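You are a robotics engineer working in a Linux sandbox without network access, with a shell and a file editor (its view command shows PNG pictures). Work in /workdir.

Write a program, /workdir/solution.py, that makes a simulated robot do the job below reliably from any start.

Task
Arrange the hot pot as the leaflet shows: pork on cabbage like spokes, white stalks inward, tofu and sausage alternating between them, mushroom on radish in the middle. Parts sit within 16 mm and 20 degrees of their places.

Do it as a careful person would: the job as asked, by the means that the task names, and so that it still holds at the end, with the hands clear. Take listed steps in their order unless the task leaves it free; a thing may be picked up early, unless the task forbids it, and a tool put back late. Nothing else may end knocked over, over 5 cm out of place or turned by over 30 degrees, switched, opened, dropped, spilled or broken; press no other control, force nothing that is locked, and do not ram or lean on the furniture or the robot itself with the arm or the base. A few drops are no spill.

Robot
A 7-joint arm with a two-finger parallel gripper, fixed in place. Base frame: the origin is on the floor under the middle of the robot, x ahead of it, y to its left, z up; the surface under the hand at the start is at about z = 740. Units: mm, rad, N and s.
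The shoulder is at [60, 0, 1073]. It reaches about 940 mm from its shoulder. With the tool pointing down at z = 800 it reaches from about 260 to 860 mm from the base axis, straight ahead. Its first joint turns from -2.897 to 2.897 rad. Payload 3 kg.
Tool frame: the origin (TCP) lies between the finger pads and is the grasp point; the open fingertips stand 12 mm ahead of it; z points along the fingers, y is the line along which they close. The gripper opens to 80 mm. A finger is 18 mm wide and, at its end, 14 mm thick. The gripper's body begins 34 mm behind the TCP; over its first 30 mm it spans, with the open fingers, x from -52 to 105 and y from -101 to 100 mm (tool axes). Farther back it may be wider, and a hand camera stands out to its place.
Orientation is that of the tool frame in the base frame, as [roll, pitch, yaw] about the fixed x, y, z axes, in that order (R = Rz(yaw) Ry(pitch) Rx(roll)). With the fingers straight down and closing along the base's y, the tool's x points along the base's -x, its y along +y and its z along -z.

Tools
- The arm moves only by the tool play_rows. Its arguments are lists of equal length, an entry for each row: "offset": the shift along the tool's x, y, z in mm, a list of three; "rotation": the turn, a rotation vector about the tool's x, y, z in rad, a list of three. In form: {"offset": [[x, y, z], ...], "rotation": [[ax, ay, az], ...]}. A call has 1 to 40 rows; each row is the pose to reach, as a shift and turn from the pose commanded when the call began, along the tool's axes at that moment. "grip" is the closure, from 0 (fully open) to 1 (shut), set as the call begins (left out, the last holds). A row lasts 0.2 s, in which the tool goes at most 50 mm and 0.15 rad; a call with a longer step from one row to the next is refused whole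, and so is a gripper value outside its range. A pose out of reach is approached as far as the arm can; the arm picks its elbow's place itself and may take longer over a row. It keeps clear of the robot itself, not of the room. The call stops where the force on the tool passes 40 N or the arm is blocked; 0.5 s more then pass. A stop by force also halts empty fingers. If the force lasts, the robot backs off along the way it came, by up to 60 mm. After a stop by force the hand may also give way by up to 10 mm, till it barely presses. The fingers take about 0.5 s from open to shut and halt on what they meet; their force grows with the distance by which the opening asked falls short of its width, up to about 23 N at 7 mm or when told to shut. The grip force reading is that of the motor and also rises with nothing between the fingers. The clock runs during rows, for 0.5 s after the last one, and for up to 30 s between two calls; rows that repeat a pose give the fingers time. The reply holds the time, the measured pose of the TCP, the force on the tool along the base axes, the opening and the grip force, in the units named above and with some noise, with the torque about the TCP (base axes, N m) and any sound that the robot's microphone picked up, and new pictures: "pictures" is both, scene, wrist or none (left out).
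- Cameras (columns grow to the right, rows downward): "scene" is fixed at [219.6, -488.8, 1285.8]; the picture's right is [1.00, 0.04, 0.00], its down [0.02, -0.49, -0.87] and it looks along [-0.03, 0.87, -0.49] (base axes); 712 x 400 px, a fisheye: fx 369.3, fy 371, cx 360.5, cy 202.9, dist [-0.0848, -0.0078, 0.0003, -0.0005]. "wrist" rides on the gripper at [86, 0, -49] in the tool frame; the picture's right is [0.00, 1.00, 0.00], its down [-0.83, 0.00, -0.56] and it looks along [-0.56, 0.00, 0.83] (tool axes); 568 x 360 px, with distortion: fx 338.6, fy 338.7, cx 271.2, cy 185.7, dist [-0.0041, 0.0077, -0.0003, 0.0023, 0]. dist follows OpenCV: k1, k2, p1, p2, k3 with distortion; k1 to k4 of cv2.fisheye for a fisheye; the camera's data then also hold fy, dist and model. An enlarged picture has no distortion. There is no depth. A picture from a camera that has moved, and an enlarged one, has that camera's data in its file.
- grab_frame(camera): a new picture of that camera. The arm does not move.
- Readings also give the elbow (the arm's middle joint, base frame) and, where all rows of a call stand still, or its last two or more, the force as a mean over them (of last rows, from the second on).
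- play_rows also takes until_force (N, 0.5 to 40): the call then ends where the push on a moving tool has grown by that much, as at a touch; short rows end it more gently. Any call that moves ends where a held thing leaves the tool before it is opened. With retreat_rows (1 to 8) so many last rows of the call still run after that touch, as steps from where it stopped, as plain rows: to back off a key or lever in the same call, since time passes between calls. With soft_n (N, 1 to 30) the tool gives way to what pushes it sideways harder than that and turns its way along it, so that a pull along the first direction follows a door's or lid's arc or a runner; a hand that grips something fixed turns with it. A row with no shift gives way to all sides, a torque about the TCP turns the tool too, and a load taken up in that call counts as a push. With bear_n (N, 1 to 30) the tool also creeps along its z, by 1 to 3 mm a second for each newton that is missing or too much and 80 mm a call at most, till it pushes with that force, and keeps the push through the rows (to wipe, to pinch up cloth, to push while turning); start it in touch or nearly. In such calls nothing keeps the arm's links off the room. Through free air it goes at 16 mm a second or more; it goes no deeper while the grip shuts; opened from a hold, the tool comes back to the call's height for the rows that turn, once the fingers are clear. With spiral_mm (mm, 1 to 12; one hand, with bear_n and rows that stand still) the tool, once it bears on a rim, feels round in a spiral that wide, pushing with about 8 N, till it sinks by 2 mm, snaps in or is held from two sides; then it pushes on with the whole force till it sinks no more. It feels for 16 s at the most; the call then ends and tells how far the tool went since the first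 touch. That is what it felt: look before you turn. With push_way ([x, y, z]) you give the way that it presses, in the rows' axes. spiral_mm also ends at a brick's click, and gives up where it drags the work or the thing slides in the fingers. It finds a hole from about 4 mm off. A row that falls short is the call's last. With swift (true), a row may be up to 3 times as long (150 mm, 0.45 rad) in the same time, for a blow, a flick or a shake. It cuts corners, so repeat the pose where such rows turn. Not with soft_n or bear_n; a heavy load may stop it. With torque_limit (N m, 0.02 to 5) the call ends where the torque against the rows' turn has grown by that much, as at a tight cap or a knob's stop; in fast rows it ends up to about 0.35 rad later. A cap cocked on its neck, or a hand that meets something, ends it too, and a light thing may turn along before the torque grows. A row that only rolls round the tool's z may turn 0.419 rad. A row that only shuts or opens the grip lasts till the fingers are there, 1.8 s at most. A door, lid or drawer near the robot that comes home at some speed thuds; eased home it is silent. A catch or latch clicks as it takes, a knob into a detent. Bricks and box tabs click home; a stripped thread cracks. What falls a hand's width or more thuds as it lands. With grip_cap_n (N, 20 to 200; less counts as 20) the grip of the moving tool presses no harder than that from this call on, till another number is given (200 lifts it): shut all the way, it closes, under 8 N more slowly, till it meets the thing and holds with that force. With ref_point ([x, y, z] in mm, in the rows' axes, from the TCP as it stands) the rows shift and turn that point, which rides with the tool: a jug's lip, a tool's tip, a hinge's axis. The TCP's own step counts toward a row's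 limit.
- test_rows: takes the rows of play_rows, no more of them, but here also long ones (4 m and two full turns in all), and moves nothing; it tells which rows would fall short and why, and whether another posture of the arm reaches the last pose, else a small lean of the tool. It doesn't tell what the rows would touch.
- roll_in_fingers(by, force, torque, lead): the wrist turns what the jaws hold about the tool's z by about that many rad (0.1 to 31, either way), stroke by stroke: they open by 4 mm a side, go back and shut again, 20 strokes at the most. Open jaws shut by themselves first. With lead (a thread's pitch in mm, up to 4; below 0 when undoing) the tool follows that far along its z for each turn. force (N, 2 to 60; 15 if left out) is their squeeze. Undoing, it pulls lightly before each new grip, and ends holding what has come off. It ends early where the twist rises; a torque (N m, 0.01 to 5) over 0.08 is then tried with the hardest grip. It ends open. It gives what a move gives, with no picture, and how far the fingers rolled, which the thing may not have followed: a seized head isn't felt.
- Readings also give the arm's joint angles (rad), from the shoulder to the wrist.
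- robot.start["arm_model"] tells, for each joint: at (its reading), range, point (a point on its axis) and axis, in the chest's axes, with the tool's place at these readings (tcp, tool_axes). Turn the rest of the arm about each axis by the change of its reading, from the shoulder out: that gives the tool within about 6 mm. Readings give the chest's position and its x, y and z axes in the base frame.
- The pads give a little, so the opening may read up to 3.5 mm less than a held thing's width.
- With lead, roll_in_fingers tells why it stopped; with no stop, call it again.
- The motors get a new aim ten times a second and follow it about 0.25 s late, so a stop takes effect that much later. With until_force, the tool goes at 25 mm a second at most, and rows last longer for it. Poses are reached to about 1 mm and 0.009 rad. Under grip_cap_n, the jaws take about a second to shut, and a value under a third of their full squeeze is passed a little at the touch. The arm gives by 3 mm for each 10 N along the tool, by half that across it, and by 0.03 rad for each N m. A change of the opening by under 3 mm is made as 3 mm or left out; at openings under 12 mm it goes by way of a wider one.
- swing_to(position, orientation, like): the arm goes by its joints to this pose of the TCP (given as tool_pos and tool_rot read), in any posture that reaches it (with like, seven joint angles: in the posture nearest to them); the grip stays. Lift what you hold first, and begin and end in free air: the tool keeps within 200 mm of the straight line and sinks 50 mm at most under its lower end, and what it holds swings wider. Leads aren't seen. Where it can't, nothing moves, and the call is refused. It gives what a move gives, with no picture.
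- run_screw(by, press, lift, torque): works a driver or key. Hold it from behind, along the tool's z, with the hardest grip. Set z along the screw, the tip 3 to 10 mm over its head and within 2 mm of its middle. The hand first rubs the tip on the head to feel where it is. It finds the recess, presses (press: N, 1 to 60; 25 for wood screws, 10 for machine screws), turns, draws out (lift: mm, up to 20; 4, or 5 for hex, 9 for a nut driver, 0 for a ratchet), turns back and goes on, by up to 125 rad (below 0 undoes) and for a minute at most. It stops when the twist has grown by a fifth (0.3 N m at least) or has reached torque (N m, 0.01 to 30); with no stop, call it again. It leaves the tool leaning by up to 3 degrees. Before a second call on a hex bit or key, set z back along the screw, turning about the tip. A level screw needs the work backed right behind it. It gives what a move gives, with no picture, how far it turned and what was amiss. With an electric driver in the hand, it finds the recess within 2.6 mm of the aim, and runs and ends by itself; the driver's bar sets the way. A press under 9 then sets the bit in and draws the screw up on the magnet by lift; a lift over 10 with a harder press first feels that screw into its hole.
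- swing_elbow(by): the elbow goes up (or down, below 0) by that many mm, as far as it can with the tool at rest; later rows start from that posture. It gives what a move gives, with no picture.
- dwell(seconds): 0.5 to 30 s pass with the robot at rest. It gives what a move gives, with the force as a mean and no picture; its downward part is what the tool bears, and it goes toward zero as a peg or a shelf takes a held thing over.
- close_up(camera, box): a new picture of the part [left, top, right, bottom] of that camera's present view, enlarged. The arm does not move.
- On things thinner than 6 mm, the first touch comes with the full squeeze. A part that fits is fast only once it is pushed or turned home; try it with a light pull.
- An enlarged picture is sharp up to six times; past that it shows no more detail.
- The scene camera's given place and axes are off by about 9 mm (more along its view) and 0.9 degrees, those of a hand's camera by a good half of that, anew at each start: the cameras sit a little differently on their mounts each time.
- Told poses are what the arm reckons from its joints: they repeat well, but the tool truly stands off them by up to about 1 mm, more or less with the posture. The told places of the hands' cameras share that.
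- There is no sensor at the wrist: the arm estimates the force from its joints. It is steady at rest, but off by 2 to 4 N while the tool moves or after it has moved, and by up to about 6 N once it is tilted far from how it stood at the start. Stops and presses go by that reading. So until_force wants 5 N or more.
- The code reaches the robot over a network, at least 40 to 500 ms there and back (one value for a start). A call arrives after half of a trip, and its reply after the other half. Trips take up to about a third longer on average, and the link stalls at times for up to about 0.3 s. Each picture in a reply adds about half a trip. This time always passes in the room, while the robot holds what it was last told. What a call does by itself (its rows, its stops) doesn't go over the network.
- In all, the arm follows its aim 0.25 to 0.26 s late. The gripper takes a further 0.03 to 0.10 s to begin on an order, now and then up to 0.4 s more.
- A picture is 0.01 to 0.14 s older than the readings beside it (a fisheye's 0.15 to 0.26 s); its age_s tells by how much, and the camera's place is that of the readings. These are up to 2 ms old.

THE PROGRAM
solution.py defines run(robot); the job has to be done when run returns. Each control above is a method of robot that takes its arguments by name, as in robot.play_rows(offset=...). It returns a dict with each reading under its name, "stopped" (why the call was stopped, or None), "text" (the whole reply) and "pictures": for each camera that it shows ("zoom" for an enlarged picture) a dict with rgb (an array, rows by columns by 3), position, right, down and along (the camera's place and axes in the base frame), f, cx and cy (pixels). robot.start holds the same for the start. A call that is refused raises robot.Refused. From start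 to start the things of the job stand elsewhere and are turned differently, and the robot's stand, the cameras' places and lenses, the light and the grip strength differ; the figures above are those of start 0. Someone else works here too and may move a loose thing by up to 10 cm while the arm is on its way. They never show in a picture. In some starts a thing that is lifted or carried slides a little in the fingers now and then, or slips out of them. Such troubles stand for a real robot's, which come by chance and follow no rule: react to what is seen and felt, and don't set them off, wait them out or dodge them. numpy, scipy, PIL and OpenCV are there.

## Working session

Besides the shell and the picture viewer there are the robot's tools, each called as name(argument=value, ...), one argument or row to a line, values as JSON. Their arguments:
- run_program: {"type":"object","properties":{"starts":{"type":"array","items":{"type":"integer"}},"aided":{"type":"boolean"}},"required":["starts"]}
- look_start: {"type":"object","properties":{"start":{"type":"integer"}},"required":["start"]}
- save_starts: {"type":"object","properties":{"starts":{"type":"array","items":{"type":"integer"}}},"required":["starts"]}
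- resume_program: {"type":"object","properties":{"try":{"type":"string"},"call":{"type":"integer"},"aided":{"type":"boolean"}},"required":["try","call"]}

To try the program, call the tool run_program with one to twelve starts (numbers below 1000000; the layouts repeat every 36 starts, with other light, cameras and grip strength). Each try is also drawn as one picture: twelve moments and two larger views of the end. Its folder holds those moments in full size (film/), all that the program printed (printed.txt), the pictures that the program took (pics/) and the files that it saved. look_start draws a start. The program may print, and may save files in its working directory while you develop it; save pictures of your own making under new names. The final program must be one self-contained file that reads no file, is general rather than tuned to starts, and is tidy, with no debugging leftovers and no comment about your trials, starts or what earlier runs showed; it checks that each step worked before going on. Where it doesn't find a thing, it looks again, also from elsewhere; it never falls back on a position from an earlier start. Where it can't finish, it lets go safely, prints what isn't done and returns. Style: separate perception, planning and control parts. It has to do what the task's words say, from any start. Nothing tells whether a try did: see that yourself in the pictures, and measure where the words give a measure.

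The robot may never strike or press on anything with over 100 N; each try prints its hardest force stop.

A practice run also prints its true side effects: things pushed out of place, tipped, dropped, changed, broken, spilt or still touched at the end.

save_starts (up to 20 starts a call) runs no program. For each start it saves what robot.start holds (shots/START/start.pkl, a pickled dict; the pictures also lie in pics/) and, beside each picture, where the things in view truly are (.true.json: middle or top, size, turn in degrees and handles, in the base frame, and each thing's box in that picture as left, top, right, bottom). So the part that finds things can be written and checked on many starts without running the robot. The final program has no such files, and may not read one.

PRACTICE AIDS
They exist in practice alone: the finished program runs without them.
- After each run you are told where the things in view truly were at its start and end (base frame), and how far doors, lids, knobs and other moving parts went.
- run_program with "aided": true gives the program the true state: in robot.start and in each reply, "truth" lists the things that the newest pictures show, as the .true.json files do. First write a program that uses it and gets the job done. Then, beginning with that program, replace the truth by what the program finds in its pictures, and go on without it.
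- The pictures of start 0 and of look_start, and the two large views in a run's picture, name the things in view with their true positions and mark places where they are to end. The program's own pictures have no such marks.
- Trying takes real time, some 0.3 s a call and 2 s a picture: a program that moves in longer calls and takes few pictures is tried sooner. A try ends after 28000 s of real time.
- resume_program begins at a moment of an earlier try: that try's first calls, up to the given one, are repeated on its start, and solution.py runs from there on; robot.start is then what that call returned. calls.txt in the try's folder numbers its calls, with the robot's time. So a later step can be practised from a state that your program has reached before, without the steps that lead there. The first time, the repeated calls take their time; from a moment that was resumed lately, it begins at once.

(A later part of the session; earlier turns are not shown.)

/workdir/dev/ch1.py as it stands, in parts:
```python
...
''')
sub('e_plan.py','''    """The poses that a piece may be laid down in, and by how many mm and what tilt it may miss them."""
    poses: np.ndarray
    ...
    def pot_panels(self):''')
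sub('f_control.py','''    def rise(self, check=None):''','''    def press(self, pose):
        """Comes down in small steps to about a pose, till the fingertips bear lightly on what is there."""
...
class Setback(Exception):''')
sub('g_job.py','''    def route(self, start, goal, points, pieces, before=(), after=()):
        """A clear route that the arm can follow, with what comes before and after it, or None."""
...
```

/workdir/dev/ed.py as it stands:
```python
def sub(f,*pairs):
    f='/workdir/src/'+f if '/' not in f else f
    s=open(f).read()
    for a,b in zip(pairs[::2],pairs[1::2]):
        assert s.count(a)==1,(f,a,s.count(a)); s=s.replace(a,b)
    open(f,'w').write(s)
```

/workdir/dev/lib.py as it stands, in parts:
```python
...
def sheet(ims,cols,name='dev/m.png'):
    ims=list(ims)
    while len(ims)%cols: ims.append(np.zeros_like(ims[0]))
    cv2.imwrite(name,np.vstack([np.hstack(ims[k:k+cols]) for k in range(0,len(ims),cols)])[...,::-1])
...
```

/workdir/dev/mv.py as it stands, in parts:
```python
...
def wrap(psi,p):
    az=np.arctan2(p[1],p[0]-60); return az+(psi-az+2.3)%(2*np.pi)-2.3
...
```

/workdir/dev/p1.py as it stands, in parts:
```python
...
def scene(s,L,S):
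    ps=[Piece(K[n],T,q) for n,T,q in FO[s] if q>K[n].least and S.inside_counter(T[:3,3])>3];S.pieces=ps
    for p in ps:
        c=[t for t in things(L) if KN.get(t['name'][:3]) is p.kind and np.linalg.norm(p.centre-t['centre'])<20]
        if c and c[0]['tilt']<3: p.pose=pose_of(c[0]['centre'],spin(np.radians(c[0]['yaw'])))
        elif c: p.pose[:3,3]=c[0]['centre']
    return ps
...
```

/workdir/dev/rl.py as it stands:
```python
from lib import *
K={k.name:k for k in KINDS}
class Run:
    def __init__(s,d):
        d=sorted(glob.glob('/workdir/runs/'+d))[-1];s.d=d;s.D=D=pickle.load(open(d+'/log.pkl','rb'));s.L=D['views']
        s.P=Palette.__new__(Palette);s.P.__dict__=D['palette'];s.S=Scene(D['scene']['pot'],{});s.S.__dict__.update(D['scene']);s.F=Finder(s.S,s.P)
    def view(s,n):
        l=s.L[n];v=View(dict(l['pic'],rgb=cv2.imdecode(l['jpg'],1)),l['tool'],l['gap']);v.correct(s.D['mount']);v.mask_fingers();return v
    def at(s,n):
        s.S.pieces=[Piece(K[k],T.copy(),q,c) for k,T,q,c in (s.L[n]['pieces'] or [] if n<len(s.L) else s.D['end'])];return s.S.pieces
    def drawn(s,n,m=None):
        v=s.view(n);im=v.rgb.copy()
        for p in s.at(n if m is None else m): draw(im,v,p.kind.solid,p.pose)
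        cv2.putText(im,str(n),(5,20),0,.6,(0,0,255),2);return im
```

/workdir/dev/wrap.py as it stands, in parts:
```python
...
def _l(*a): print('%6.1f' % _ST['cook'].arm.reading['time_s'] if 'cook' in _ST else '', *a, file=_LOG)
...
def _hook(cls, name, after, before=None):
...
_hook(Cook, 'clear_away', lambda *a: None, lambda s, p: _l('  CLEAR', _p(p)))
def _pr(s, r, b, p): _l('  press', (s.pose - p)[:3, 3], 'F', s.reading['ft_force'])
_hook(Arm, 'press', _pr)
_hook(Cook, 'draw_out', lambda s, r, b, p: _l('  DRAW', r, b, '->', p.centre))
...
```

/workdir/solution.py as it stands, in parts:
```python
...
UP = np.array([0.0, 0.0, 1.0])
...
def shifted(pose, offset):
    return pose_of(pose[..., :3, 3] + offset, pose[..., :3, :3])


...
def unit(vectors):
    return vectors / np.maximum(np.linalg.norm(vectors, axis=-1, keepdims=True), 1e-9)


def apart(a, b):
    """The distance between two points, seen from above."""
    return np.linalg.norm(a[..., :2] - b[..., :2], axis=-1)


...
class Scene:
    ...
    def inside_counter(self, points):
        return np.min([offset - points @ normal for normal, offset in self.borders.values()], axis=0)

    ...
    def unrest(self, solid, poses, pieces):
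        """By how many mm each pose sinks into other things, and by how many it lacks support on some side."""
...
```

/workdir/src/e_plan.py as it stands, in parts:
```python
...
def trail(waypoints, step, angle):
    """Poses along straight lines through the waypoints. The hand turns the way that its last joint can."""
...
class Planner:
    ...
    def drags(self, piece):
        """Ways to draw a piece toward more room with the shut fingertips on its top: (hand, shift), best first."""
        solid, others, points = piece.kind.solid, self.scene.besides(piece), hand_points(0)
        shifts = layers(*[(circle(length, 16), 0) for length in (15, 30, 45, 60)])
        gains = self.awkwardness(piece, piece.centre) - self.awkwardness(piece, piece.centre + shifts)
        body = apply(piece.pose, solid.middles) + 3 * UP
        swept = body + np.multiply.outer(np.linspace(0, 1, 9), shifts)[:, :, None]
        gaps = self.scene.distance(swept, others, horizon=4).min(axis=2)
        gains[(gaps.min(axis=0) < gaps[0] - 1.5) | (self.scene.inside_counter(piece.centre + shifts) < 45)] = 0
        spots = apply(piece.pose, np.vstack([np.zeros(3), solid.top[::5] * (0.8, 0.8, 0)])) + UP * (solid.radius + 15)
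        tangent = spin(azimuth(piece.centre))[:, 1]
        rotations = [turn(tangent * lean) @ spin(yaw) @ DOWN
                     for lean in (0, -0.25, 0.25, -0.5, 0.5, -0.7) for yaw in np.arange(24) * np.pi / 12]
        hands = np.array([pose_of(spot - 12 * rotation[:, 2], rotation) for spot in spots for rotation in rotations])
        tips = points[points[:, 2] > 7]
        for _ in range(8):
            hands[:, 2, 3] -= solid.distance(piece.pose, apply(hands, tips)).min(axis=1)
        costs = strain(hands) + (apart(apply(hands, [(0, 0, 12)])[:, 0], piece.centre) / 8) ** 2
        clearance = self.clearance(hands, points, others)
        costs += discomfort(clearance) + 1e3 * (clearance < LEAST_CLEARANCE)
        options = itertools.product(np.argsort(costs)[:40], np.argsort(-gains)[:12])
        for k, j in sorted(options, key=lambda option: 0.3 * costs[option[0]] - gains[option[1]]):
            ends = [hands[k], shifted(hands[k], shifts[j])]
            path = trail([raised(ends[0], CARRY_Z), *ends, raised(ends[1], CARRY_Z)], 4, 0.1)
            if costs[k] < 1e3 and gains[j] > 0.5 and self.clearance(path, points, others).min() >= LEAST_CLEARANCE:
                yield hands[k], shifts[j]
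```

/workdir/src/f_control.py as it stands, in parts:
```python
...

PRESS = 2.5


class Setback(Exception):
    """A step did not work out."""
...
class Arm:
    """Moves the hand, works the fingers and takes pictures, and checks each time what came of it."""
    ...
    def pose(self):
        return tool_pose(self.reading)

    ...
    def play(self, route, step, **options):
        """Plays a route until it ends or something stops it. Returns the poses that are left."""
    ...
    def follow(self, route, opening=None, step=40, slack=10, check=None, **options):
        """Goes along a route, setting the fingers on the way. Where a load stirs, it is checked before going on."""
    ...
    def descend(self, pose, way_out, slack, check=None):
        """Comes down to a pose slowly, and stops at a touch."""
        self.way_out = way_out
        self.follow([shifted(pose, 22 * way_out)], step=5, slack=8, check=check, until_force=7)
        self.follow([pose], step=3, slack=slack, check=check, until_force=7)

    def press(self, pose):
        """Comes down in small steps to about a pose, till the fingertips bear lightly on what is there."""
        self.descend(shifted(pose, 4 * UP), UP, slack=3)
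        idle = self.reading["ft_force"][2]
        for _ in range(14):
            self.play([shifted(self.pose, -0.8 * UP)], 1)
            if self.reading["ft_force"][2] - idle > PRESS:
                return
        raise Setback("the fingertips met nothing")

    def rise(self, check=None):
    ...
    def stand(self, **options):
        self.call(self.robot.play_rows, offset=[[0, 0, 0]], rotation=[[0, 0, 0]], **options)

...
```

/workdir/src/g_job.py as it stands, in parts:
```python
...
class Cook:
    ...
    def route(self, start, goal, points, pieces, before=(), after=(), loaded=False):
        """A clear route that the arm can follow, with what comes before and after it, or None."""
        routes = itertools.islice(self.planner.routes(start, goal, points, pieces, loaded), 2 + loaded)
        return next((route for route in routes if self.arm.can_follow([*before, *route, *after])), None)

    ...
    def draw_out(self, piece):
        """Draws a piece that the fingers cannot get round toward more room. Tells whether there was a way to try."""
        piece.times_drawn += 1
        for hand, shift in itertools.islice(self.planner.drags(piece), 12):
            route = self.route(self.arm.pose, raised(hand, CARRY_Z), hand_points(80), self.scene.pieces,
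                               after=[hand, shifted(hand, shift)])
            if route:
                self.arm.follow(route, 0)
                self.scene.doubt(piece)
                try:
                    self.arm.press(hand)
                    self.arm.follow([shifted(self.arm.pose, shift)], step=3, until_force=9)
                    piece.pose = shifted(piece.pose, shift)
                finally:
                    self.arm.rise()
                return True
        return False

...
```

```bash
cd /workdir; cat > dev/ch2.py <<'E'
from ed import sub
sub('f_control.py','''    def press(self, pose):
        """Comes down in small steps to about a pose, till the fingertips bear lightly on what is there."""
        self.descend(shifted(pose, 4 * UP), UP, slack=3)
        idle = self.reading["ft_force"][2]
        for _ in range(14):
            self.play([shifted(self.pose, -0.8 * UP)], 1)
            if self.reading["ft_force"][2] - idle > PRESS:
                return
        raise Setback("the fingertips met nothing")
''','''    def drag(self, pose, shift):
        """Feels down to about a pose, and shifts the hand in short steps, bearing lightly. Returns how far it got."""
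        self.descend(shifted(pose, 3 * UP), UP, slack=3)
        idle, gone = self.reading["ft_force"][2], 0.0
        while gone < 1 and self.pose[2, 3] > pose[2, 3] - 8:
            push = self.reading["ft_force"][2] - idle
            if push < LIGHT_PUSH[0] or push > LIGHT_PUSH[1]:
                step = UP * (-0.8 if push < LIGHT_PUSH[0] else 0.8)
            else:
                step = 5 * unit(shift)
                gone += 5 / np.linalg.norm(shift)
            if self.play([shifted(self.pose, step)], 3, until_force=9) or self.pose[2, 3] > pose[2, 3] + 8:
                break
        return shift * gone
''','''PRESS = 2.5
''','''LIGHT_PUSH = (2.3, 6.5)
''')
sub('g_job.py','''                    self.arm.press(hand)
                    self.arm.follow([shifted(self.arm.pose, shift)], step=3, until_force=9)
                    piece.pose = shifted(piece.pose, shift)
''','''                    piece.pose = shifted(piece.pose, self.arm.drag(hand, shift))
''')
sub('e_plan.py','''        gains[(gaps.min(axis=0) < gaps[0] - 1.5) | (self.scene.inside_counter(piece.centre + shifts) < 45)] = 0
''','''        gains[(gaps.min(axis=0) < gaps[0] - 1.5) | (self.scene.inside_counter(piece.centre + shifts) < 45)] = 0
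        loose = self.scene.unrest(solid, shifted(piece.pose, np.vstack([0 * UP, shifts])), others)[1]
        gains[loose[1:] > loose[0] + 3] *= 0.2 * (piece.tilt > 0.2)
''')
sub('/workdir/dev/wrap.py','''def _pr(s, r, b, p): _l('  press', (s.pose - p)[:3, 3], 'F', s.reading['ft_force'])
_hook(Arm, 'press', _pr)''','''def _pr(s, r, b, p, sh): _l('  drag', sh, r, (s.pose - p)[:3, 3], 'F', s.reading['ft_force'])
_hook(Arm, 'drag', _pr)''')
E
cd dev && python3 ch2.py; cd ..
cat > dev/x_slip.py <<'E'
_f0 = Arm.follow; _rg = np.random.default_rng(int(_time.time()) % 1000)
def _f1(s, route, opening=None, step=40, slack=10, check=None, **o):
    c = _ST['cook']
    if check is not None and step == 40 and _sys._getframe(1).f_code.co_name == 'bring' and apart(s.pose[:3, 3], route[-1][:3, 3]) > 60 and _ST.get('drops', 0) < 6 and _rg.random() < 0.35:
        _ST['drops'] = _ST.get('drops', 0) + 1
        T = trail([s.pose, *route], 8, 0.1); r = apart(T[:, :3, 3], c.scene.pot[:3, 3])
        k = _rg.choice(np.nonzero(r < max(200, r.min() + 1))[0])
        _f0(s, list(T[:k + 1][::-1][::4][::-1]), check=check)
        a = s.asked; s.stand(grip=1 - min(a + 12, 80) / 80); s.stand(grip=1 - a / 80); _l('  DROPPED at r %.0f' % r[k], s.pose[:3, 3])
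        check()
    return _f0(s, route, opening, step, slack, check, **o)
Arm.follow = _f1
E
dev/build.sh; cat dev/x_slip.py >> solution.py
```

```text
1914 solution.py
```

run_program(
  starts=[6,0,4,5],
  aided=true,
)

```text
start 6: the program ran to its end; ended at 2389 s after 1286 calls; force stops 0; side effects: none; picture: runs/016_start6/film.png
truly, at the start (base frame, mm): shallow pot middle [451.0, -242.0, 765.0], turned -90.0 degrees; cabbage stack middle [326.0, 214.0, 760.0], turned -108.0 degrees; pork slice middle [306.0, -505.0, 758.0], turned -82.0 degrees; tofu cube middle [366.0, -704.0, 759.0], turned -136.0 degrees; cabbage stack middle [337.0, 117.0, 760.0], turned 2.0 degrees; pork slice middle [358.0, -625.0, 758.0], turned -101.0 degrees; tofu cube middle [499.0, -572.0, 764.0], turned -88.0 degrees; cabbage stack middle [337.0, 27.0, 760.0], turned 101.0 degrees; pork slice middle [286.0, -635.0, 757.0], turned -173.0 degrees; tofu cube middle [499.0, -720.0, 756.0], turned -176.0 degrees; cabbage stack middle [439.0, 202.0, 760.0], turned 8.0 degrees; pork slice middle [390.0, -511.0, 758.0], turned -145.0 degrees; blood sausage slice middle [586.0, -665.0, 762.0], turned 61.0 degrees; cabbage stack middle [447.0, 128.0, 760.0], turned 5.0 degrees; pork slice middle [430.0, -572.0, 758.0], turned 2.0 degrees; blood sausage slice middle [580.0, -538.0, 762.0], turned 173.0 degrees
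truly, at the end (base frame, mm): shallow pot middle [451.0, -242.0, 765.0], turned -90.0 degrees; cabbage stack middle [376.0, -285.0, 754.0], turned -150.0 degrees; pork slice middle [526.0, -202.0, 768.0], turned 28.0 degrees; tofu cube middle [501.0, -150.0, 758.0], turned -30.0 degrees; cabbage stack middle [378.0, -200.0, 754.0], turned 146.0 degrees; pork slice middle [377.0, -283.0, 768.0], turned -151.0 degrees; tofu cube middle [500.0, -329.0, 758.0], turned -60.0 degrees; cabbage stack middle [451.0, -328.0, 754.0], turned -89.0 degrees; pork slice middle [286.0, -635.0, 757.0], turned -173.0 degrees; tofu cube middle [352.0, -240.0, 758.0], turned 89.0 degrees; cabbage stack middle [496.0, 78.0, 760.0], turned 0.0 degrees; pork slice middle [451.0, -327.0, 768.0], turned -91.0 degrees; blood sausage slice middle [398.0, -335.0, 756.0], turned -179.0 degrees; cabbage stack middle [526.0, -203.0, 754.0], turned 33.0 degrees; pork slice middle [378.0, -200.0, 768.0], turned 148.0 degrees; blood sausage slice middle [401.0, -152.0, 756.0], turned -66.0 degrees
Trying again: the cabbage has slipped out.
Trying again: the cabbage has slipped out.
Trying again: the cabbage has slipped out.
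Trying again: the sausage has slipped out.
Trying again: the cabbage has slipped out.
Trying again: the cabbage has slipped out.
Not done: cabbage at 180 degrees, pork at 180 degrees.

start 0: the program ran to its end; ended at 3589 s after 1783 calls; force stops 0; side effects: none; picture: runs/016_start0/film.png
truly, at the start (base frame, mm): shallow pot middle [607.0, -99.0, 765.0], turned -90.0 degrees; cabbage stack middle [443.0, 361.0, 755.0], turned 7.0 degrees; pork slice middle [431.0, -374.0, 758.0], turned 26.0 degrees; tofu cube middle [625.0, -350.0, 764.0], turned -84.0 degrees; cabbage stack middle [447.0, 224.0, 760.0], turned 171.0 degrees; pork slice middle [466.0, -432.0, 758.0], turned 4.0 degrees; tofu cube middle [629.0, -424.0, 764.0], turned -85.0 degrees; cabbage stack middle [489.0, 157.0, 760.0], turned 2.0 degrees; pork slice middle [487.0, -521.0, 758.0], turned 93.0 degrees; tofu cube middle [588.0, -515.0, 764.0], turned -6.0 degrees; cabbage stack middle [536.0, 314.0, 760.0], turned 80.0 degrees; pork slice middle [566.0, -354.0, 758.0], turned 94.0 degrees; blood sausage slice middle [779.0, -418.0, 750.0], turned -78.0 degrees; cabbage stack middle [593.0, 240.0, 760.0], turned 4.0 degrees; pork slice middle [560.0, -427.0, 758.0], turned 5.0 degrees; cabbage stack middle [599.0, 166.0, 760.0], turned 6.0 degrees
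truly, at the end (base frame, mm): shallow pot middle [607.0, -99.0, 765.0], turned -90.0 degrees; cabbage stack middle [532.0, -142.0, 754.0], turned -149.0 degrees; pork slice middle [681.0, -56.0, 768.0], turned 30.0 degrees; tofu cube middle [657.0, -186.0, 758.0], turned 29.0 degrees; cabbage stack middle [607.0, -13.0, 754.0], turned 91.0 degrees; pork slice middle [607.0, -13.0, 768.0], turned 89.0 degrees; tofu cube middle [658.0, -12.0, 758.0], turned 60.0 degrees; cabbage stack middle [681.0, -141.0, 754.0], turned -30.0 degrees; pork slice middle [534.0, -57.0, 768.0], turned 148.0 degrees; tofu cube middle [508.0, -98.0, 758.0], turned 90.0 degrees; cabbage stack middle [533.0, -56.0, 754.0], turned 150.0 degrees; pork slice middle [605.0, -178.0, 768.0], turned -91.0 degrees; blood sausage slice middle [462.0, -273.0, 756.0], turned -60.0 degrees; cabbage stack middle [681.0, -56.0, 754.0], turned 31.0 degrees; pork slice middle [680.0, -141.0, 768.0], turned -32.0 degrees; blood sausage slice middle [716.0, -100.0, 756.0], turned -115.0 degrees
Trying again: the radish has slipped out.
Trying again: the cabbage has slipped out.
Trying again: the cabbage has slipped out.
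Trying again: the cabbage has slipped out.
Trying again: the cabbage has slipped out.
Trying again: the sausage has slipped out.
Trying again: the hand ended 21 mm short (stopped in row 2: the force on the tool changed by as much as was asked; the commanded pose now lies on the row's line, as far along as the tool got).
Not done: sausage at 330 degrees.

start 4: the program ran to its end; ended at 3047 s after 1607 calls; force stops 0; side effects: none; picture: runs/016_start4/film.png
truly, at the start (base frame, mm): shallow pot middle [496.0, 235.0, 765.0], turned -44.0 degrees; cabbage stack middle [105.0, 446.0, 760.0], turned 154.0 degrees; pork slice middle [621.0, 14.0, 758.0], turned -9.0 degrees; tofu cube middle [705.0, 71.0, 764.0], turned -42.0 degrees; cabbage stack middle [148.0, 327.0, 759.0], turned 180.0 degrees; pork slice middle [598.0, -135.0, 753.0], turned -29.0 degrees; tofu cube middle [757.0, 19.0, 764.0], turned -43.0 degrees; cabbage stack middle [221.0, 276.0, 760.0], turned 50.0 degrees; pork slice middle [694.0, -148.0, 758.0], turned 41.0 degrees; tofu cube middle [840.0, -57.0, 764.0], turned 129.0 degrees; cabbage stack middle [212.0, 593.0, 756.0], turned 16.0 degrees; pork slice middle [736.0, -193.0, 753.0], turned -111.0 degrees; blood sausage slice middle [905.0, 76.0, 750.0], turned -33.0 degrees; cabbage stack middle [268.0, 472.0, 760.0], turned 45.0 degrees; pork slice middle [675.0, -62.0, 758.0], turned -179.0 degrees; blood sausage slice middle [805.0, 151.0, 750.0], turned -72.0 degrees
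truly, at the end (base frame, mm): shallow pot middle [496.0, 235.0, 765.0], turned -44.0 degrees; cabbage stack middle [506.0, 419.0, 759.0], turned 178.0 degrees; pork slice middle [557.0, 175.0, 768.0], turned -47.0 degrees; tofu cube middle [594.0, 209.0, 758.0], turned 77.0 degrees; cabbage stack middle [435.0, 294.0, 754.0], turned 135.0 degrees; pork slice middle [415.0, 212.0, 768.0], turned -166.0 degrees; tofu cube middle [470.0, 331.0, 758.0], turned -164.0 degrees; cabbage stack middle [579.0, 257.0, 754.0], turned 15.0 degrees; pork slice middle [435.0, 293.0, 768.0], turned 134.0 degrees; tofu cube middle [427.0, 163.0, 758.0], turned -44.0 degrees; cabbage stack middle [414.0, 211.0, 754.0], turned -164.0 degrees; pork slice middle [736.0, -193.0, 753.0], turned -111.0 degrees; blood sausage slice middle [525.0, 134.0, 756.0], turned -82.0 degrees; cabbage stack middle [518.0, 317.0, 754.0], turned 75.0 degrees; pork slice middle [578.0, 257.0, 768.0], turned 14.0 degrees; blood sausage slice middle [565.0, 306.0, 756.0], turned 1.0 degrees
Trying again: the cabbage has slipped out.
Trying again: the sausage has slipped out.
Trying again: the hand ended 11 mm short (stopped in row 6: the force on the tool changed by as much as was asked; the commanded pose now lies on the row's line, as far along as the tool got).
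Trying again: the hand ended 21 mm short (stopped in row 2: the force on the tool changed by as much as was asked; the commanded pose now lies on the row's line, as far along as the tool got).
Trying again: the hand ended 19 mm short (stopped in row 3: the force on the tool changed by as much as was asked; the commanded pose now lies on the row's line, as far along as the tool got).
Trying again: the hand ended 10 mm short (stopped in row 6: the force on the tool changed by as much as was asked; the commanded pose now lies on the row's line, as far along as the tool got).
Trying again: the sausage has slipped out.
Trying again: the tofu has slipped out.
Trying again: the mushroom has slipped out.
Trying again: the pork has slipped out.
Not done: cabbage at 300 degrees, pork at 300 degrees.

start 5: the program ran to its end; ended at 1709 s after 808 calls; force stops 0; side effects: none; picture: runs/016_start5/film.png
truly, at the start (base frame, mm): shallow pot middle [357.0, 430.0, 765.0], turned -43.0 degrees; cabbage stack middle [-50.0, 639.0, 760.0], turned -139.0 degrees; pork slice middle [443.0, 127.0, 758.0], turned -130.0 degrees; tofu cube middle [564.0, 284.0, 764.0], turned -42.0 degrees; cabbage stack middle [20.0, 597.0, 760.0], turned 37.0 degrees; pork slice middle [501.0, 116.0, 758.0], turned 46.0 degrees; tofu cube middle [518.0, 251.0, 764.0], turned 19.0 degrees; cabbage stack middle [70.0, 530.0, 760.0], turned 112.0 degrees; pork slice middle [553.0, 64.0, 758.0], turned 41.0 degrees; tofu cube middle [750.0, 171.0, 757.0], turned -147.0 degrees; cabbage stack middle [34.0, 749.0, 760.0], turned -126.0 degrees; pork slice middle [566.0, 177.0, 758.0], turned 92.0 degrees; blood sausage slice middle [721.0, 346.0, 750.0], turned -34.0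 degrees; cabbage stack middle [140.0, 666.0, 760.0], turned -131.0 degrees; pork slice middle [629.0, 52.0, 746.0], turned -141.0 degrees; blood sausage slice middle [660.0, 383.0, 750.0], turned 81.0 degrees
truly, at the end (base frame, mm): shallow pot middle [357.0, 430.0, 765.0], turned -43.0 degrees; cabbage stack middle [274.0, 404.0, 754.0], turned -163.0 degrees; pork slice middle [417.0, 371.0, 768.0], turned -45.0 degrees; tofu cube middle [453.0, 406.0, 758.0], turned -13.0 degrees; cabbage stack middle [293.0, 487.0, 754.0], turned 137.0 degrees; pork slice middle [374.0, 511.0, 768.0], turned 75.0 degrees; tofu cube middle [328.0, 524.0, 758.0], turned 17.0 degrees; cabbage stack middle [375.0, 513.0, 754.0], turned 78.0 degrees; pork slice middle [294.0, 487.0, 768.0], turned 135.0 degrees; tofu cube middle [282.0, 353.0, 758.0], turned -43.0 degrees; cabbage stack middle [336.0, 345.0, 754.0], turned -103.0 degrees; pork slice middle [437.0, 453.0, 768.0], turned 17.0 degrees; blood sausage slice middle [260.0, 452.0, 756.0], turned 86.0 degrees; cabbage stack middle [438.0, 453.0, 754.0], turned 18.0 degrees; pork slice middle [337.0, 347.0, 768.0], turned -105.0 degrees; blood sausage slice middle [424.0, 500.0, 756.0], turned 56.0 degrees
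Trying again: the radish has slipped out.
Trying again: the cabbage has slipped out.
Trying again: the cabbage has slipped out.
Trying again: the cabbage has slipped out.
Trying again: the cabbage has slipped out.
Trying again: the cabbage has slipped out.
The hot pot is arranged.
```

```bash
cd /workdir; cat > dev/lg.sh <<'E'
#!/bin/bash
# lg.sh run from to : compact log
awk -v a=${2:-0} -v b=${3:-99999} '$1+0>=a && $1+0<=b' /workdir/runs/$1/log.txt | grep -v "fingers \|  down\|elbow" | sed 's/ play 7.5 0.2//; s/degrees //; s/ call .*//; s/; the commanded.*//; s/  */ /g' | awk '/no move/{n++; next} {if(n) printf "   nomove x%d\n", n; n=0; print}' | cut -c1-${W:-150}
E
chmod +x dev/lg.sh; for s in 6 0 4 5; do echo == $s; grep -A14 DROPPED runs/016_start$s/log.txt | grep "DROPPED\|look" | grep -A2 DROPPED | grep -v "^--"| cut -c1-200; done
```

```text
== 6
 256.9   DROPPED at r 133 [ 536.6 -140.   835.4]
 268.4   look [33, 34] +cab(509,-171,754 y6 t0 q1.04) -cab(537,-140,755 y27 t0 q1.06)
 277.7   look [35, 36] *cab(509,-171,754 y7 t0 q1.01)d1
 337.3   DROPPED at r 196 [353.7 -72.8 834.1]
 345.9   look [45, 46] *cab(347,-78,748 y43 t0 q0.99)d2
 355.2   look [47, 48] *cab(441,202,760 y7 t0 q1.08)d0
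 372.8   DROPPED at r 125 [ 531.2 -146.6  836. ]
 394.2   look [52, 53] -cab(451,-155,755 y90 t0 q1.08)
 403.5   look [54, 55]
 827.0   DROPPED at r 117 [ 527.1 -331.7  835.5]
 840.2   look [114, 115] -sau(408,-156,759 y-122 t9 q0.83)
 851.9   look [116, 117] +sau(530,-332,756 y-14 t0 q0.63)
1119.1   DROPPED at r 97 [ 499.9 -158.4  835.3]
1129.3   look [153, 154] *cab(497,-163,754 y62 t0 q0.66)d20
1144.7   look [155, 156] *cab(497,-163,754 y62 t0 q0.76)d0
1359.1   DROPPED at r 96 [ 508.5 -164.5  834.9]
1368.0   look [177, 178] *cab(495,-176,754 y50 t0 q0.83)d3
1381.8   look [179, 180] *cab(495,-177,754 y50 t0 q0.82)d0
== 0
 109.3   DROPPED at r 78 [657.7 -38.8 834.1]
 119.2   look [16, 17] *rad(659,-39,755 y-72 t0 q1.01)d2
 126.8   look [18, 19] *rad(659,-39,755 y73 t0 q0.82)d0
 192.9   DROPPED at r 36 [577.5 -78.3 835.7]
 202.6   look [28, 29] *cab(554,-79,754 y-92 t0 q1.01)d24
 211.4   look [30, 31] *cab(554,-79,754 y-91 t0 q0.97)d0
 232.0   DROPPED at r 43 [ 593.9 -138.9  835.5]
 241.3   look [34, 35] *cab(595,-163,764 y-86 t14 q1.07)d11
 249.0   look [36, 37] *cab(595,-163,763 y-87 t14 q1.05)d1
 403.4   DROPPED at r 91 [566.5 -16.5 836.3]
 412.5   look [58, 59] *cab(567,-16,754 y96 t0 q0.99)d2
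 420.0   look [60, 61] *cab(567,-16,754 y94 t0 q1.02)d0
 477.8   DROPPED at r 87 [545.3 -35.7 833.4]
 487.7   look [70, 71] *cab(546,-35,754 y146 t0 q1.03)d1
 496.4   look [72, 73] *cab(546,-35,754 y146 t0 q1.05)d0
 607.4   DROPPED at r 86 [ 688.4 -123.1  835.6]
 620.8   look [89, 90] *sau(697,-96,763 y-21 t89 q0.81)d11
 632.2   look [91, 92] *sau(697,-96,763 y159 t89 q0.82)d1
== 4
 310.2   DROPPED at r 157 [469.3 391.4 833. ]
 323.2   look [47, 48] -cab(469,391,749 y136 t0 q1.01)
 337.0   look [49, 50]
 735.3   DROPPED at r 134 [579.4 129.3 834.9]
 745.2   look [110, 111] +sau(523,119,763 y-141 t90 q0.82) -sau(579,125,769 y176 t6 q0.67)
 763.7   look [112, 113]
1514.1   DROPPED at r 195 [522.5  41.6 835.6]
1522.1   look [204, 205] *sau(523,42,750 y126 t0 q0.79)d1
1532.9   look [206, 207] *sau(522,42,750 y118 t0 q0.78)d0
1649.3   DROPPED at r 53 [520.4 282.2 834.2]
1658.2   look [222, 223] *tof(514,274,774 y-20 t25 q0.78)d17
1669.3   look [224, 225] *tof(514,274,773 y-20 t24 q0.84)d0
1795.0   DROPPED at r 0 [496.1 235.2 834. ]
1810.6   look [240, 241] *mus(497,234,775 y-28 t6 q0.71)d1
1820.5   look [242, 243] *por(621,15,758 y-8 t0 q0.76)d0
1840.1   DROPPED at r 84 [538.  161.6 835.1]
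1847.8   look [246, 247] *por(539,163,771 y-45 t7 q0.78)d17
1860.3   look [248, 249] *por(539,162,771 y-42 t9 q0.75)d0
== 5
 158.1   DROPPED at r 78 [342.7 506.2 834.5]
 170.2   look [19, 20] *rad(343,505,755 y-57 t0 q0.96)d4
 179.5   look [21, 22] *rad(343,505,755 y-160 t0 q0.97)d0
 266.3   DROPPED at r 38 [319.8 418.1 834.9]
 278.0   look [31, 32] *cab(309,413,754 y-63 t0 q0.92)d12
 288.1   look [33, 34] *cab(309,413,754 y-63 t0 q0.94)d0
 361.0   DROPPED at r 70 [386.  365.5 835. ]
 372.9   look [41, 42] *cab(376,373,764 y-45 t18 q0.96)d11
 382.4   look [43, 44] *cab(376,373,764 y-45 t18 q0.96)d0
 517.1   DROPPED at r 68 [396.5 483.7 834.7]
 529.2   look [59, 60] *cab(396,485,754 y36 t0 q1.12)d1
 539.4   look [61, 62] *cab(397,484,754 y36 t0 q1.14)d0
 618.0   DROPPED at r 66 [343.2 493.5 835.4]
 630.2   look [71, 72] *cab(342,496,754 y77 t0 q1.09)d3
 639.7   look [73, 74] *cab(342,496,754 y77 t0 q1.13)d0
 776.1   DROPPED at r 68 [287.2 430.5 835.5]
 788.4   look [89, 90] *cab(287,431,754 y-166 t0 q0.98)d1
 800.8   look [91, 92] *cab(287,431,754 y-166 t0 q0.98)d0
```

```bash
cd /workdir; dev/lg.sh 016_start6 345 760 | head -90; dev/lg.sh 016_start6 1100 1750 | head -70
```

```text
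 345.9 look [45, 46] *cab(347,-78,748 y43 t0 q0.99)d2
 345.9 FILL cabbage at 180 try 1
 355.2 look [47, 48] *cab(441,202,760 y7 t0 q1.08)d0
 355.2 move g [0. 0. 7.] op 58 lean 0/0 tw -1.2/1.2 to [ 450.8 -155.3 755. ] r 431
 372.8 DROPPED at r 125 [ 531.2 -146.6 836. ]
 376.9 IN HAND 51 None 0.0
 378.1 SETBACK check_load the cabbage has slipped out
 394.2 look [52, 53] -cab(451,-155,755 y90 t0 q1.08)
 394.2 SEARCH ['cabbage']
 403.5 look [54, 55]
 413.7 look [56, 57]
 425.7 look [58, 59]
 437.7 look [60, 61]
 445.3 look [62, 63]
 455.9 look [64, 65]
 468.1 look [66, 67]
 483.4 look [68, 69]
 494.5 look [70, 71]
 509.9 look [72, 73]
 522.2 look [74, 75]
 576.1 bearings [ 1.6 4.4 -5.5] [-0.1 0.4 -0.2] [ 451.2 -242.5] -90.3 cab(527,-286,754 y-30 t0 q0.96) cab(452,-329,754 y-89 t0 q1.00) cab(326,213,760 
 576.1 FILL cabbage at 180 try 2
 596.9 look [87, 88] *cab(326,213,760 y-109 t0 q1.00)d0
 596.9 move g [0. 0. 7.] op 58 lean 0/0 tw -0.2/-2.0 to [ 451.6 -155.5 755. ] r 341
 620.9 STOPPED stopped in row 8: the force on the tool changed by as much as was asked
 641.0 look [91, 92] *cab(453,-155,754 y90 t0 q0.98)d2 ~cab(526,-200,754 y29 t0 q0.71)d3
 641.0 FILL cabbage at 240 try 0
 654.1 look [93, 94] *cab(347,-78,748 y42 t0 q0.97)d0
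   nomove x2
 654.1 DRAW? cab(347,-78,748 y42 t0 q0.97)
 679.8 drag [-11.5 27.7 0. ] [-13.4 32.3 0. ] [-11.7 31.3 -0.4] F [-0.6, -4.5, 7.1]
 681.4 DRAW True None -> [333.6 -45.4 748. ]
 689.1 look [95, 96] *cab(335,-48,748 y44 t0 q0.95)d3
 689.1 FILL cabbage at 240 try 1
 697.8 look [97, 98] *cab(335,-48,748 y45 t0 q0.97)d0
 697.8 move g [ 0. 0. 11.5] op 58 lean 0/0 tw 0.2/2.3 to [ 376.6 -198. 755.2] r 279
 746.5 look [101, 102] *cab(378,-199,754 y145 t0 q0.98)d2
 746.5 FILL sausage at 90 try 0
 757.9 look [103, 104] *sau(612,-458,750 y-145 t0 q0.80)d0
 757.9 move g [-0.2 -0.3 9.5] op 48 lean 8/10 tw -0.0/1.2 to [ 549.3 -243.3 757.4] r 717
1119.1 DROPPED at r 97 [ 499.9 -158.4 835.3]
1119.9 IN HAND 152 None 0.0
1121.0 SETBACK check_load the cabbage has slipped out
1129.3 look [153, 154] *cab(497,-163,754 y62 t0 q0.66)d20
1129.3 FILL cabbage at 300 try 1
1144.7 look [155, 156] *cab(497,-163,754 y62 t0 q0.76)d0
   nomove x2
1144.7 DRAW? cab(497,-163,754 y62 t0 q0.76)
1170.6 STOPPED stopped in row 2: the force on the tool changed by as much as was asked
1171.8 drag [21.2 21.2 0. ] [7.1 7.1 0. ] [4.6 4.1 0. ] F [-1.5, -1.1, 5.2]
1173.5 DRAW True None -> [ 504.5 -155.5 754. ]
1180.2 look [157, 158] *cab(500,-161,754 y60 t0 q0.73)d8
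1180.2 FILL cabbage at 300 try 2
1191.4 look [159, 160] *cab(499,-161,754 y61 t0 q0.75)d0
   nomove x2
1191.4 DRAW? cab(499,-161,754 y61 t0 q0.75)
1191.4 DRAW False None -> [ 499.2 -161.3 754. ]
1191.4 CLEAR cab(526,-200,754 y28 t0 q0.57)
1207.9 look [161, 162] *cab(527,-202,754 y33 t0 q0.89)d2
   nomove x1
1207.9 DRAW? cab(527,-202,754 y33 t0 q0.89)
1207.9 DRAW False None -> [ 527.2 -202. 754. ]
1207.9 FILL cabbage at 300 try 3
1223.2 look [163, 164] *cab(499,-161,754 y60 t0 q0.71)d0
   nomove x2
1223.2 CLEAR cab(452,-156,754 y90 t0 q0.78)
1239.7 look [165, 166] *cab(452,-155,754 y90 t0 q0.88)d1
   nomove x1
1239.7 DRAW? cab(452,-155,754 y90 t0 q0.88)
1272.0 drag [-30. 0. 0.] [-35. 0. 0.] [-34.7 -0.5 -0.2] F [-0.3, -1.0, 7.5]
1273.7 DRAW True None -> [ 417.3 -155.4 754. ]
1280.3 look [167, 168] *cab(418,-155,754 y89 t0 q0.96)d0
1280.3 FILL cabbage at 180 try 3
1280.3 CLEAR cab(499,-161,754 y60 t0 q0.71)
1294.1 look [169, 170] *cab(499,-161,754 y61 t0 q0.84)d0
   nomove x1
1294.1 DRAW? cab(499,-161,754 y61 t0 q0.84)
1316.4 drag [-13.9 5.7 0. ] [-13.9 5.7 0. ] [-12.7 5.4 -0.3] F [0.7, -1.2, 4.6]
1318.0 DRAW True None -> [ 485.5 -155.3 754. ]
1324.5 look [171, 172] *cab(486,-156,754 y60 t0 q0.94)d1
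1324.5 FILL cabbage at 180 try 4
1324.5 CLEAR cab(486,-156,754 y60 t0 q0.94)
1336.2 look [173, 174] *cab(486,-156,754 y61 t0 q0.93)d0
1336.2 move ASIDE g [18. 0. 7.] op 58 lean 0/0 tw 0.6/-1.0 to [497.8 77.9 761. ] r 457
1359.1 DROPPED at r 96 [ 508.5 -164.5 834.9]
1359.9 IN HAND 176 None 0.1
1361.3 SETBACK check_load the cabbage has slipped out
1368.0 look [177, 178] *cab(495,-176,754 y50 t0 q0.83)d3
1368.0 FILL cabbage at 180 try 5
1368.0 CLEAR cab(495,-176,754 y50 t0 q0.83)
1381.8 look [179, 180] *cab(495,-177,754 y50 t0 q0.82)d0
   nomove x1
1381.8 DRAW? cab(495,-177,754 y50 t0 q0.82)
1408.8 drag [ 0. 30. 0.] [ 0. 35. 0.] [-0.3 35.5 0. ] F [-2.1, -2.5, 1.2]
1410.4 DRAW True None -> [ 495.2 -141.6 754. ]
1417.4 look [181, 182] *cab(494,-159,754 y48 t0 q0.90)d17
1417.4 FILL cabbage at 180 try 6
1417.4 CLEAR cab(494,-159,754 y48 t0 q0.90)
1428.7 look [183, 184] *cab(494,-158,754 y48 t0 q0.91)d0
   nomove x1
1428.7 DRAW? cab(494,-158,754 y48 t0 q0.91)
1428.7 DRAW False None -> [ 493.9 -158.5 754. ]
1428.7 FILL cabbage at 180 try 7
1428.7 CLEAR cab(494,-158,754 y48 t0 q0.91)
1443.8 look [185, 186] *cab(494,-159,754 y47 t0 q0.95)d0
   nomove x1
1443.8 DRAW? cab(494,-159,754 y47 t0 q0.95)
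1443.8 DRAW False None -> [ 494.2 -158.7 754. ]
1443.8 FILL cabbage at 180 try 8
1443.8 CLEAR cab(494,-159,754 y47 t0 q0.95)
```

```bash
cd /workdir; export OMP_NUM_THREADS=1 OPENBLAS_NUM_THREADS=1; cat > dev/v.py <<'E'
from rl import *
ims=[]
for a in sys.argv[1:]:
    d,ns=a.split(':');R=Run(d)
    for n in eval('['+ns+']'): ims.append(R.drawn(n,min(n+1,len(R.L))))
sheet(ims,3 if len(ims)>4 else 2)
E
python3 dev/v.py 016_start6:54,55,154 016_start4:49,50,111; dev/lg.sh 016_start0 620 1500 | head -75
```

```text
 620.8 look [89, 90] *sau(697,-96,763 y-21 t89 q0.81)d11
 620.8 FILL sausage at 90 try 1
 632.2 look [91, 92] *sau(697,-96,763 y159 t89 q0.82)d1
   nomove x3
 632.2 DRAW? sau(697,-96,763 y159 t89 q0.82)
 668.3 drag [ 27.7 -11.5 0. ] [ 32.3 -13.4 0. ] [ 33.2 -12.8 -2.6] F [1.5, 0.4, 3.8]
 669.8 DRAW True None -> [ 729.7 -109.1 762.7]
 676.8 look [93, 94] *sau(714,-103,763 y158 t91 q0.86)d17
 676.8 FILL sausage at 90 try 2
 676.8 CLEAR sau(714,-103,763 y158 t91 q0.86)
 687.2 look [95, 96] *sau(714,-104,763 y158 t91 q0.85)d0
   nomove x2
 687.2 DRAW? sau(714,-104,763 y158 t91 q0.85)
 708.5 drag [10.6 10.6 0. ] [10.6 10.6 0. ] [11.6 9.3 2.3] F [-0.3, -1.6, 7.9]
 709.8 DRAW True None -> [724.5 -92.9 762.8]
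 716.9 look [97, 98] *sau(713,-105,764 y-23 t91 q0.87)d16
 716.9 FILL sausage at 90 try 3
 716.9 CLEAR sau(713,-105,764 y-23 t91 q0.87)
 726.3 look [99, 100] *sau(714,-104,763 y157 t90 q0.86)d1
   nomove x2
 726.3 DRAW? sau(714,-104,763 y157 t90 q0.86)
 750.2 drag [10.6 10.6 0. ] [10.6 10.6 0. ] [10.4 10.5 -0.9] F [-0.6, -1.9, 2.5]
 751.8 DRAW True None -> [724.3 -93.5 763. ]
 759.1 look [101, 102] *sau(720,-97,763 y156 t91 q0.81)d6
 759.1 FILL sausage at 90 try 4
 759.1 CLEAR sau(720,-97,763 y156 t91 q0.81)
 769.7 look [103, 104] *sau(719,-97,763 y157 t91 q0.84)d0
   nomove x1
 769.7 move ASIDE g [5.8 4.8 0. ] op 36 lean 1/0 tw -1.0/-1.2 to [ 462.5 -273.8 757.2] r 663
 807.6 look [107, 108] *sau(462,-273,757 y120 t91 q0.82)d1
 807.6 FILL sausage at 90 try 5
 824.0 look [109, 110] *sau(791,-483,750 y-125 t0 q0.81)d0 ~sau(716,-528,762 y75 t0 q0.84)d5
 824.0 move g [-0. -5.2 14.9] op 48 lean 30/25 tw 2.3/-0.6 to [715.6 -99.9 758.3] r 871
 866.5 look [113, 114] *sau(716,-99,756 y97 t0 q0.91)d2
 866.5 FILL sausage at 210 try 0
 879.1 look [115, 116] *sau(716,-528,762 y-53 t0 q0.80)d0
 879.1 move g [-5.2 0. 14.9] op 48 lean 30/23 tw 2.1/1.2 to [553.5 -6.1 758.9] r 837
 919.2 look [119, 120] *sau(554,-5,756 y-64 t0 q0.90)d3
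 919.2 FILL sausage at 330 try 0
 932.2 look [121, 122] *sau(461,-273,757 y-59 t94 q0.72)d0
   nomove x1
 942.9 FILL sausage at 330 try 1
 951.3 look [123, 124] *sau(463,-272,757 y121 t80 q0.74)d2
   nomove x1
 951.3 move ASIDE g [0.3 1.7 7.1] op 48 lean 35/29 tw 0.3/-1.7 to [479.7 78.2 754.9] r 489
 971.7 STOPPED stopped in row 2: the force on the tool changed by as much as was asked
 972.9 SETBACK follow the hand ended 21 mm short (stopped in row 2: the force on the tool changed by as much as was asked
 974.4 FILL sausage at 330 try 2
 982.3 look [126, 127] *sau(462,-273,756 y-60 t93 q0.85)d1
   nomove x1
 982.3 DRAW? sau(462,-273,756 y-60 t93 q0.85)
 982.3 DRAW False None -> [ 461.8 -273.1 756.3]
 982.3 FILL sausage at 330 try 3
 996.8 look [128, 129] *sau(462,-273,756 y-61 t93 q0.84)d0
   nomove x1
 996.8 DRAW? sau(462,-273,756 y-61 t93 q0.84)
 996.8 DRAW False None -> [ 462. -273.5 756.1]
 996.8 SEARCH ['sausage']
1012.4 look [130, 131]
1033.8 look [132, 133]
1047.2 look [134, 135]
1066.9 look [136, 137]
1076.0 look [138, 139]
1089.5 look [140, 141] ~por(567,-353,758 y94 t0 q0.87)d3 ~sau(463,-272,757 y-61 t81 q0.70)d2
1113.9 look [142, 143]
1132.6 look [144, 145]
1153.2 look [146, 147]
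1170.0 look [148, 149]
1187.9 look [150, 151]
1247.5 bearings [0.2 3.1 2. ] [ 0.5 -0.1 0.2] [607.3 -98.3] -90.2 cab(608,-9,754 y89 t0 q0.91) cab(532,-54,754 y150 t0 q0.96) cab(531,-142,756 y-149 t
1247.5 FILL sausage at 330 try 4
1272.4 look [163, 164] *sau(462,-273,757 y-61 t91 q0.70)d1
   nomove x1
1272.4 DRAW? sau(462,-273,757 y-61 t91 q0.70)
1272.4 DRAW False None -> [ 461.6 -273.1 756.8]
```

View /workdir/dev/m.png

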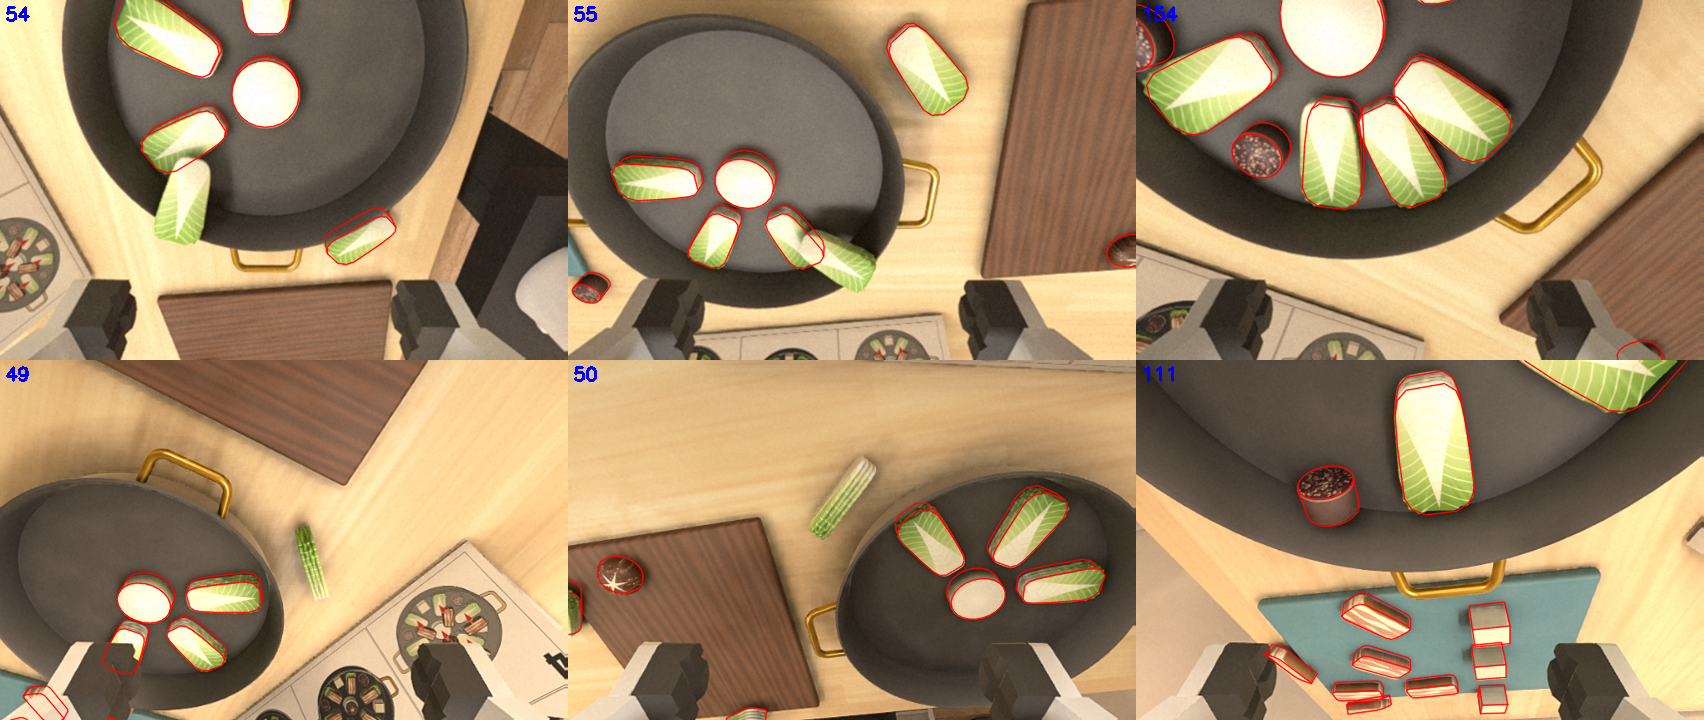

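```bash
cd /workdir; grep -B3 "STOPPED.*as much" runs/01[46]_*/log.txt | grep "STOPPED\|move " | sed 's/stopped in//; s/the force on.*got//; s/runs.//; s/.log.txt//' | cut -c1-170; grep -n "" runs/016_start4/calls.txt | sed -n 1,3p | cut -c1-250
```

```text
014_start1:1044.8   STOPPED  row 8:  [0.2, 1.0, 2.0]
014_start8: 868.2   STOPPED  row 8:  [-2.8, 0.8, 0.3]
014_start8- 896.2   move g [-1.2 -0.2 11.9] op 48 lean 20/24 tw -0.3/0.5 to [ 383.5 -231.2  759.1] r 786
014_start8: 918.9   STOPPED  row 8:  [-2.8, 1.7, 2.0]
014_start8-1092.2   move g [ 0.3 -0.6 12.1] op 47 lean 6/16 tw 1.0/-1.9 to [ 336.4 -142.9  759.7] r 750
014_start8:1116.8   STOPPED  row 8:  [-3.1, 0.3, 0.0]
016_start0- 951.3   no move sau(463,-272,757 y121 t80 q0.74) play 7.5 0.2
016_start0- 951.3   move ASIDE g [0.3 1.7 7.1] op 48 lean 35/29 tw 0.3/-1.7 to [479.7  78.2 754.9] r 489
016_start0: 971.7   STOPPED  row 2:  [0.7, -1.9, 2.1]
016_start4-1154.8   no move sau(523,119,763 y-142 t89 q0.87) play 7.5 0.2
016_start4-1154.8   move ASIDE g [-2.9  5.7  8.3] op 41 lean 14/48 tw -2.1/1.2 to [522.6   8.6 757.3] r 475
016_start4:1175.2   STOPPED  row 8:  [-1.8, 3.1, 0.9]
016_start4:1191.5   STOPPED  row 6:  [-0.3, 0.5, 0.8]
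016_start4-1232.8   move ASIDE g [-0.5  6.4 11.3] op 41 lean 13/49 tw -2.1/0.7 to [522.4   8.8 757. ] r 472
016_start4:1264.6   STOPPED  row 2:  [-0.6, 0.0, 1.4]
016_start4-1299.2   move ASIDE g [-1.1  6.3 11.3] op 48 lean 16/49 tw -2.2/0.8 to [522.3   8.9 757. ] r 473
016_start4:1332.7   STOPPED  row 3:  [-0.6, -1.0, 2.8]
016_start4-1367.2   move g [-0.8  1.7 11.6] op 48 lean 46/37 tw 0.8/1.2 to [520.6 132.1 759.7] r 472
016_start4:1395.5   STOPPED  row 6:  [-1.2, 0.0, -0.5]
016_start6- 596.9   move g [0. 0. 7.] op 58 lean 0/0 tw -0.2/-2.0 to [ 451.6 -155.5  755. ] r 341
016_start6: 620.9   STOPPED  row 8:  [-2.4, -2.8, 2.2]
016_start6-1144.7   no move cab(497,-163,754 y62 t0 q0.76) play 10 0.5
016_start6:1170.6   STOPPED  row 2:  [-1.5, -1.1, 5.2]
1:1 1.0 s play_rows
2:2 2.1 s play_rows
3:3 2.9 s play_rows
```

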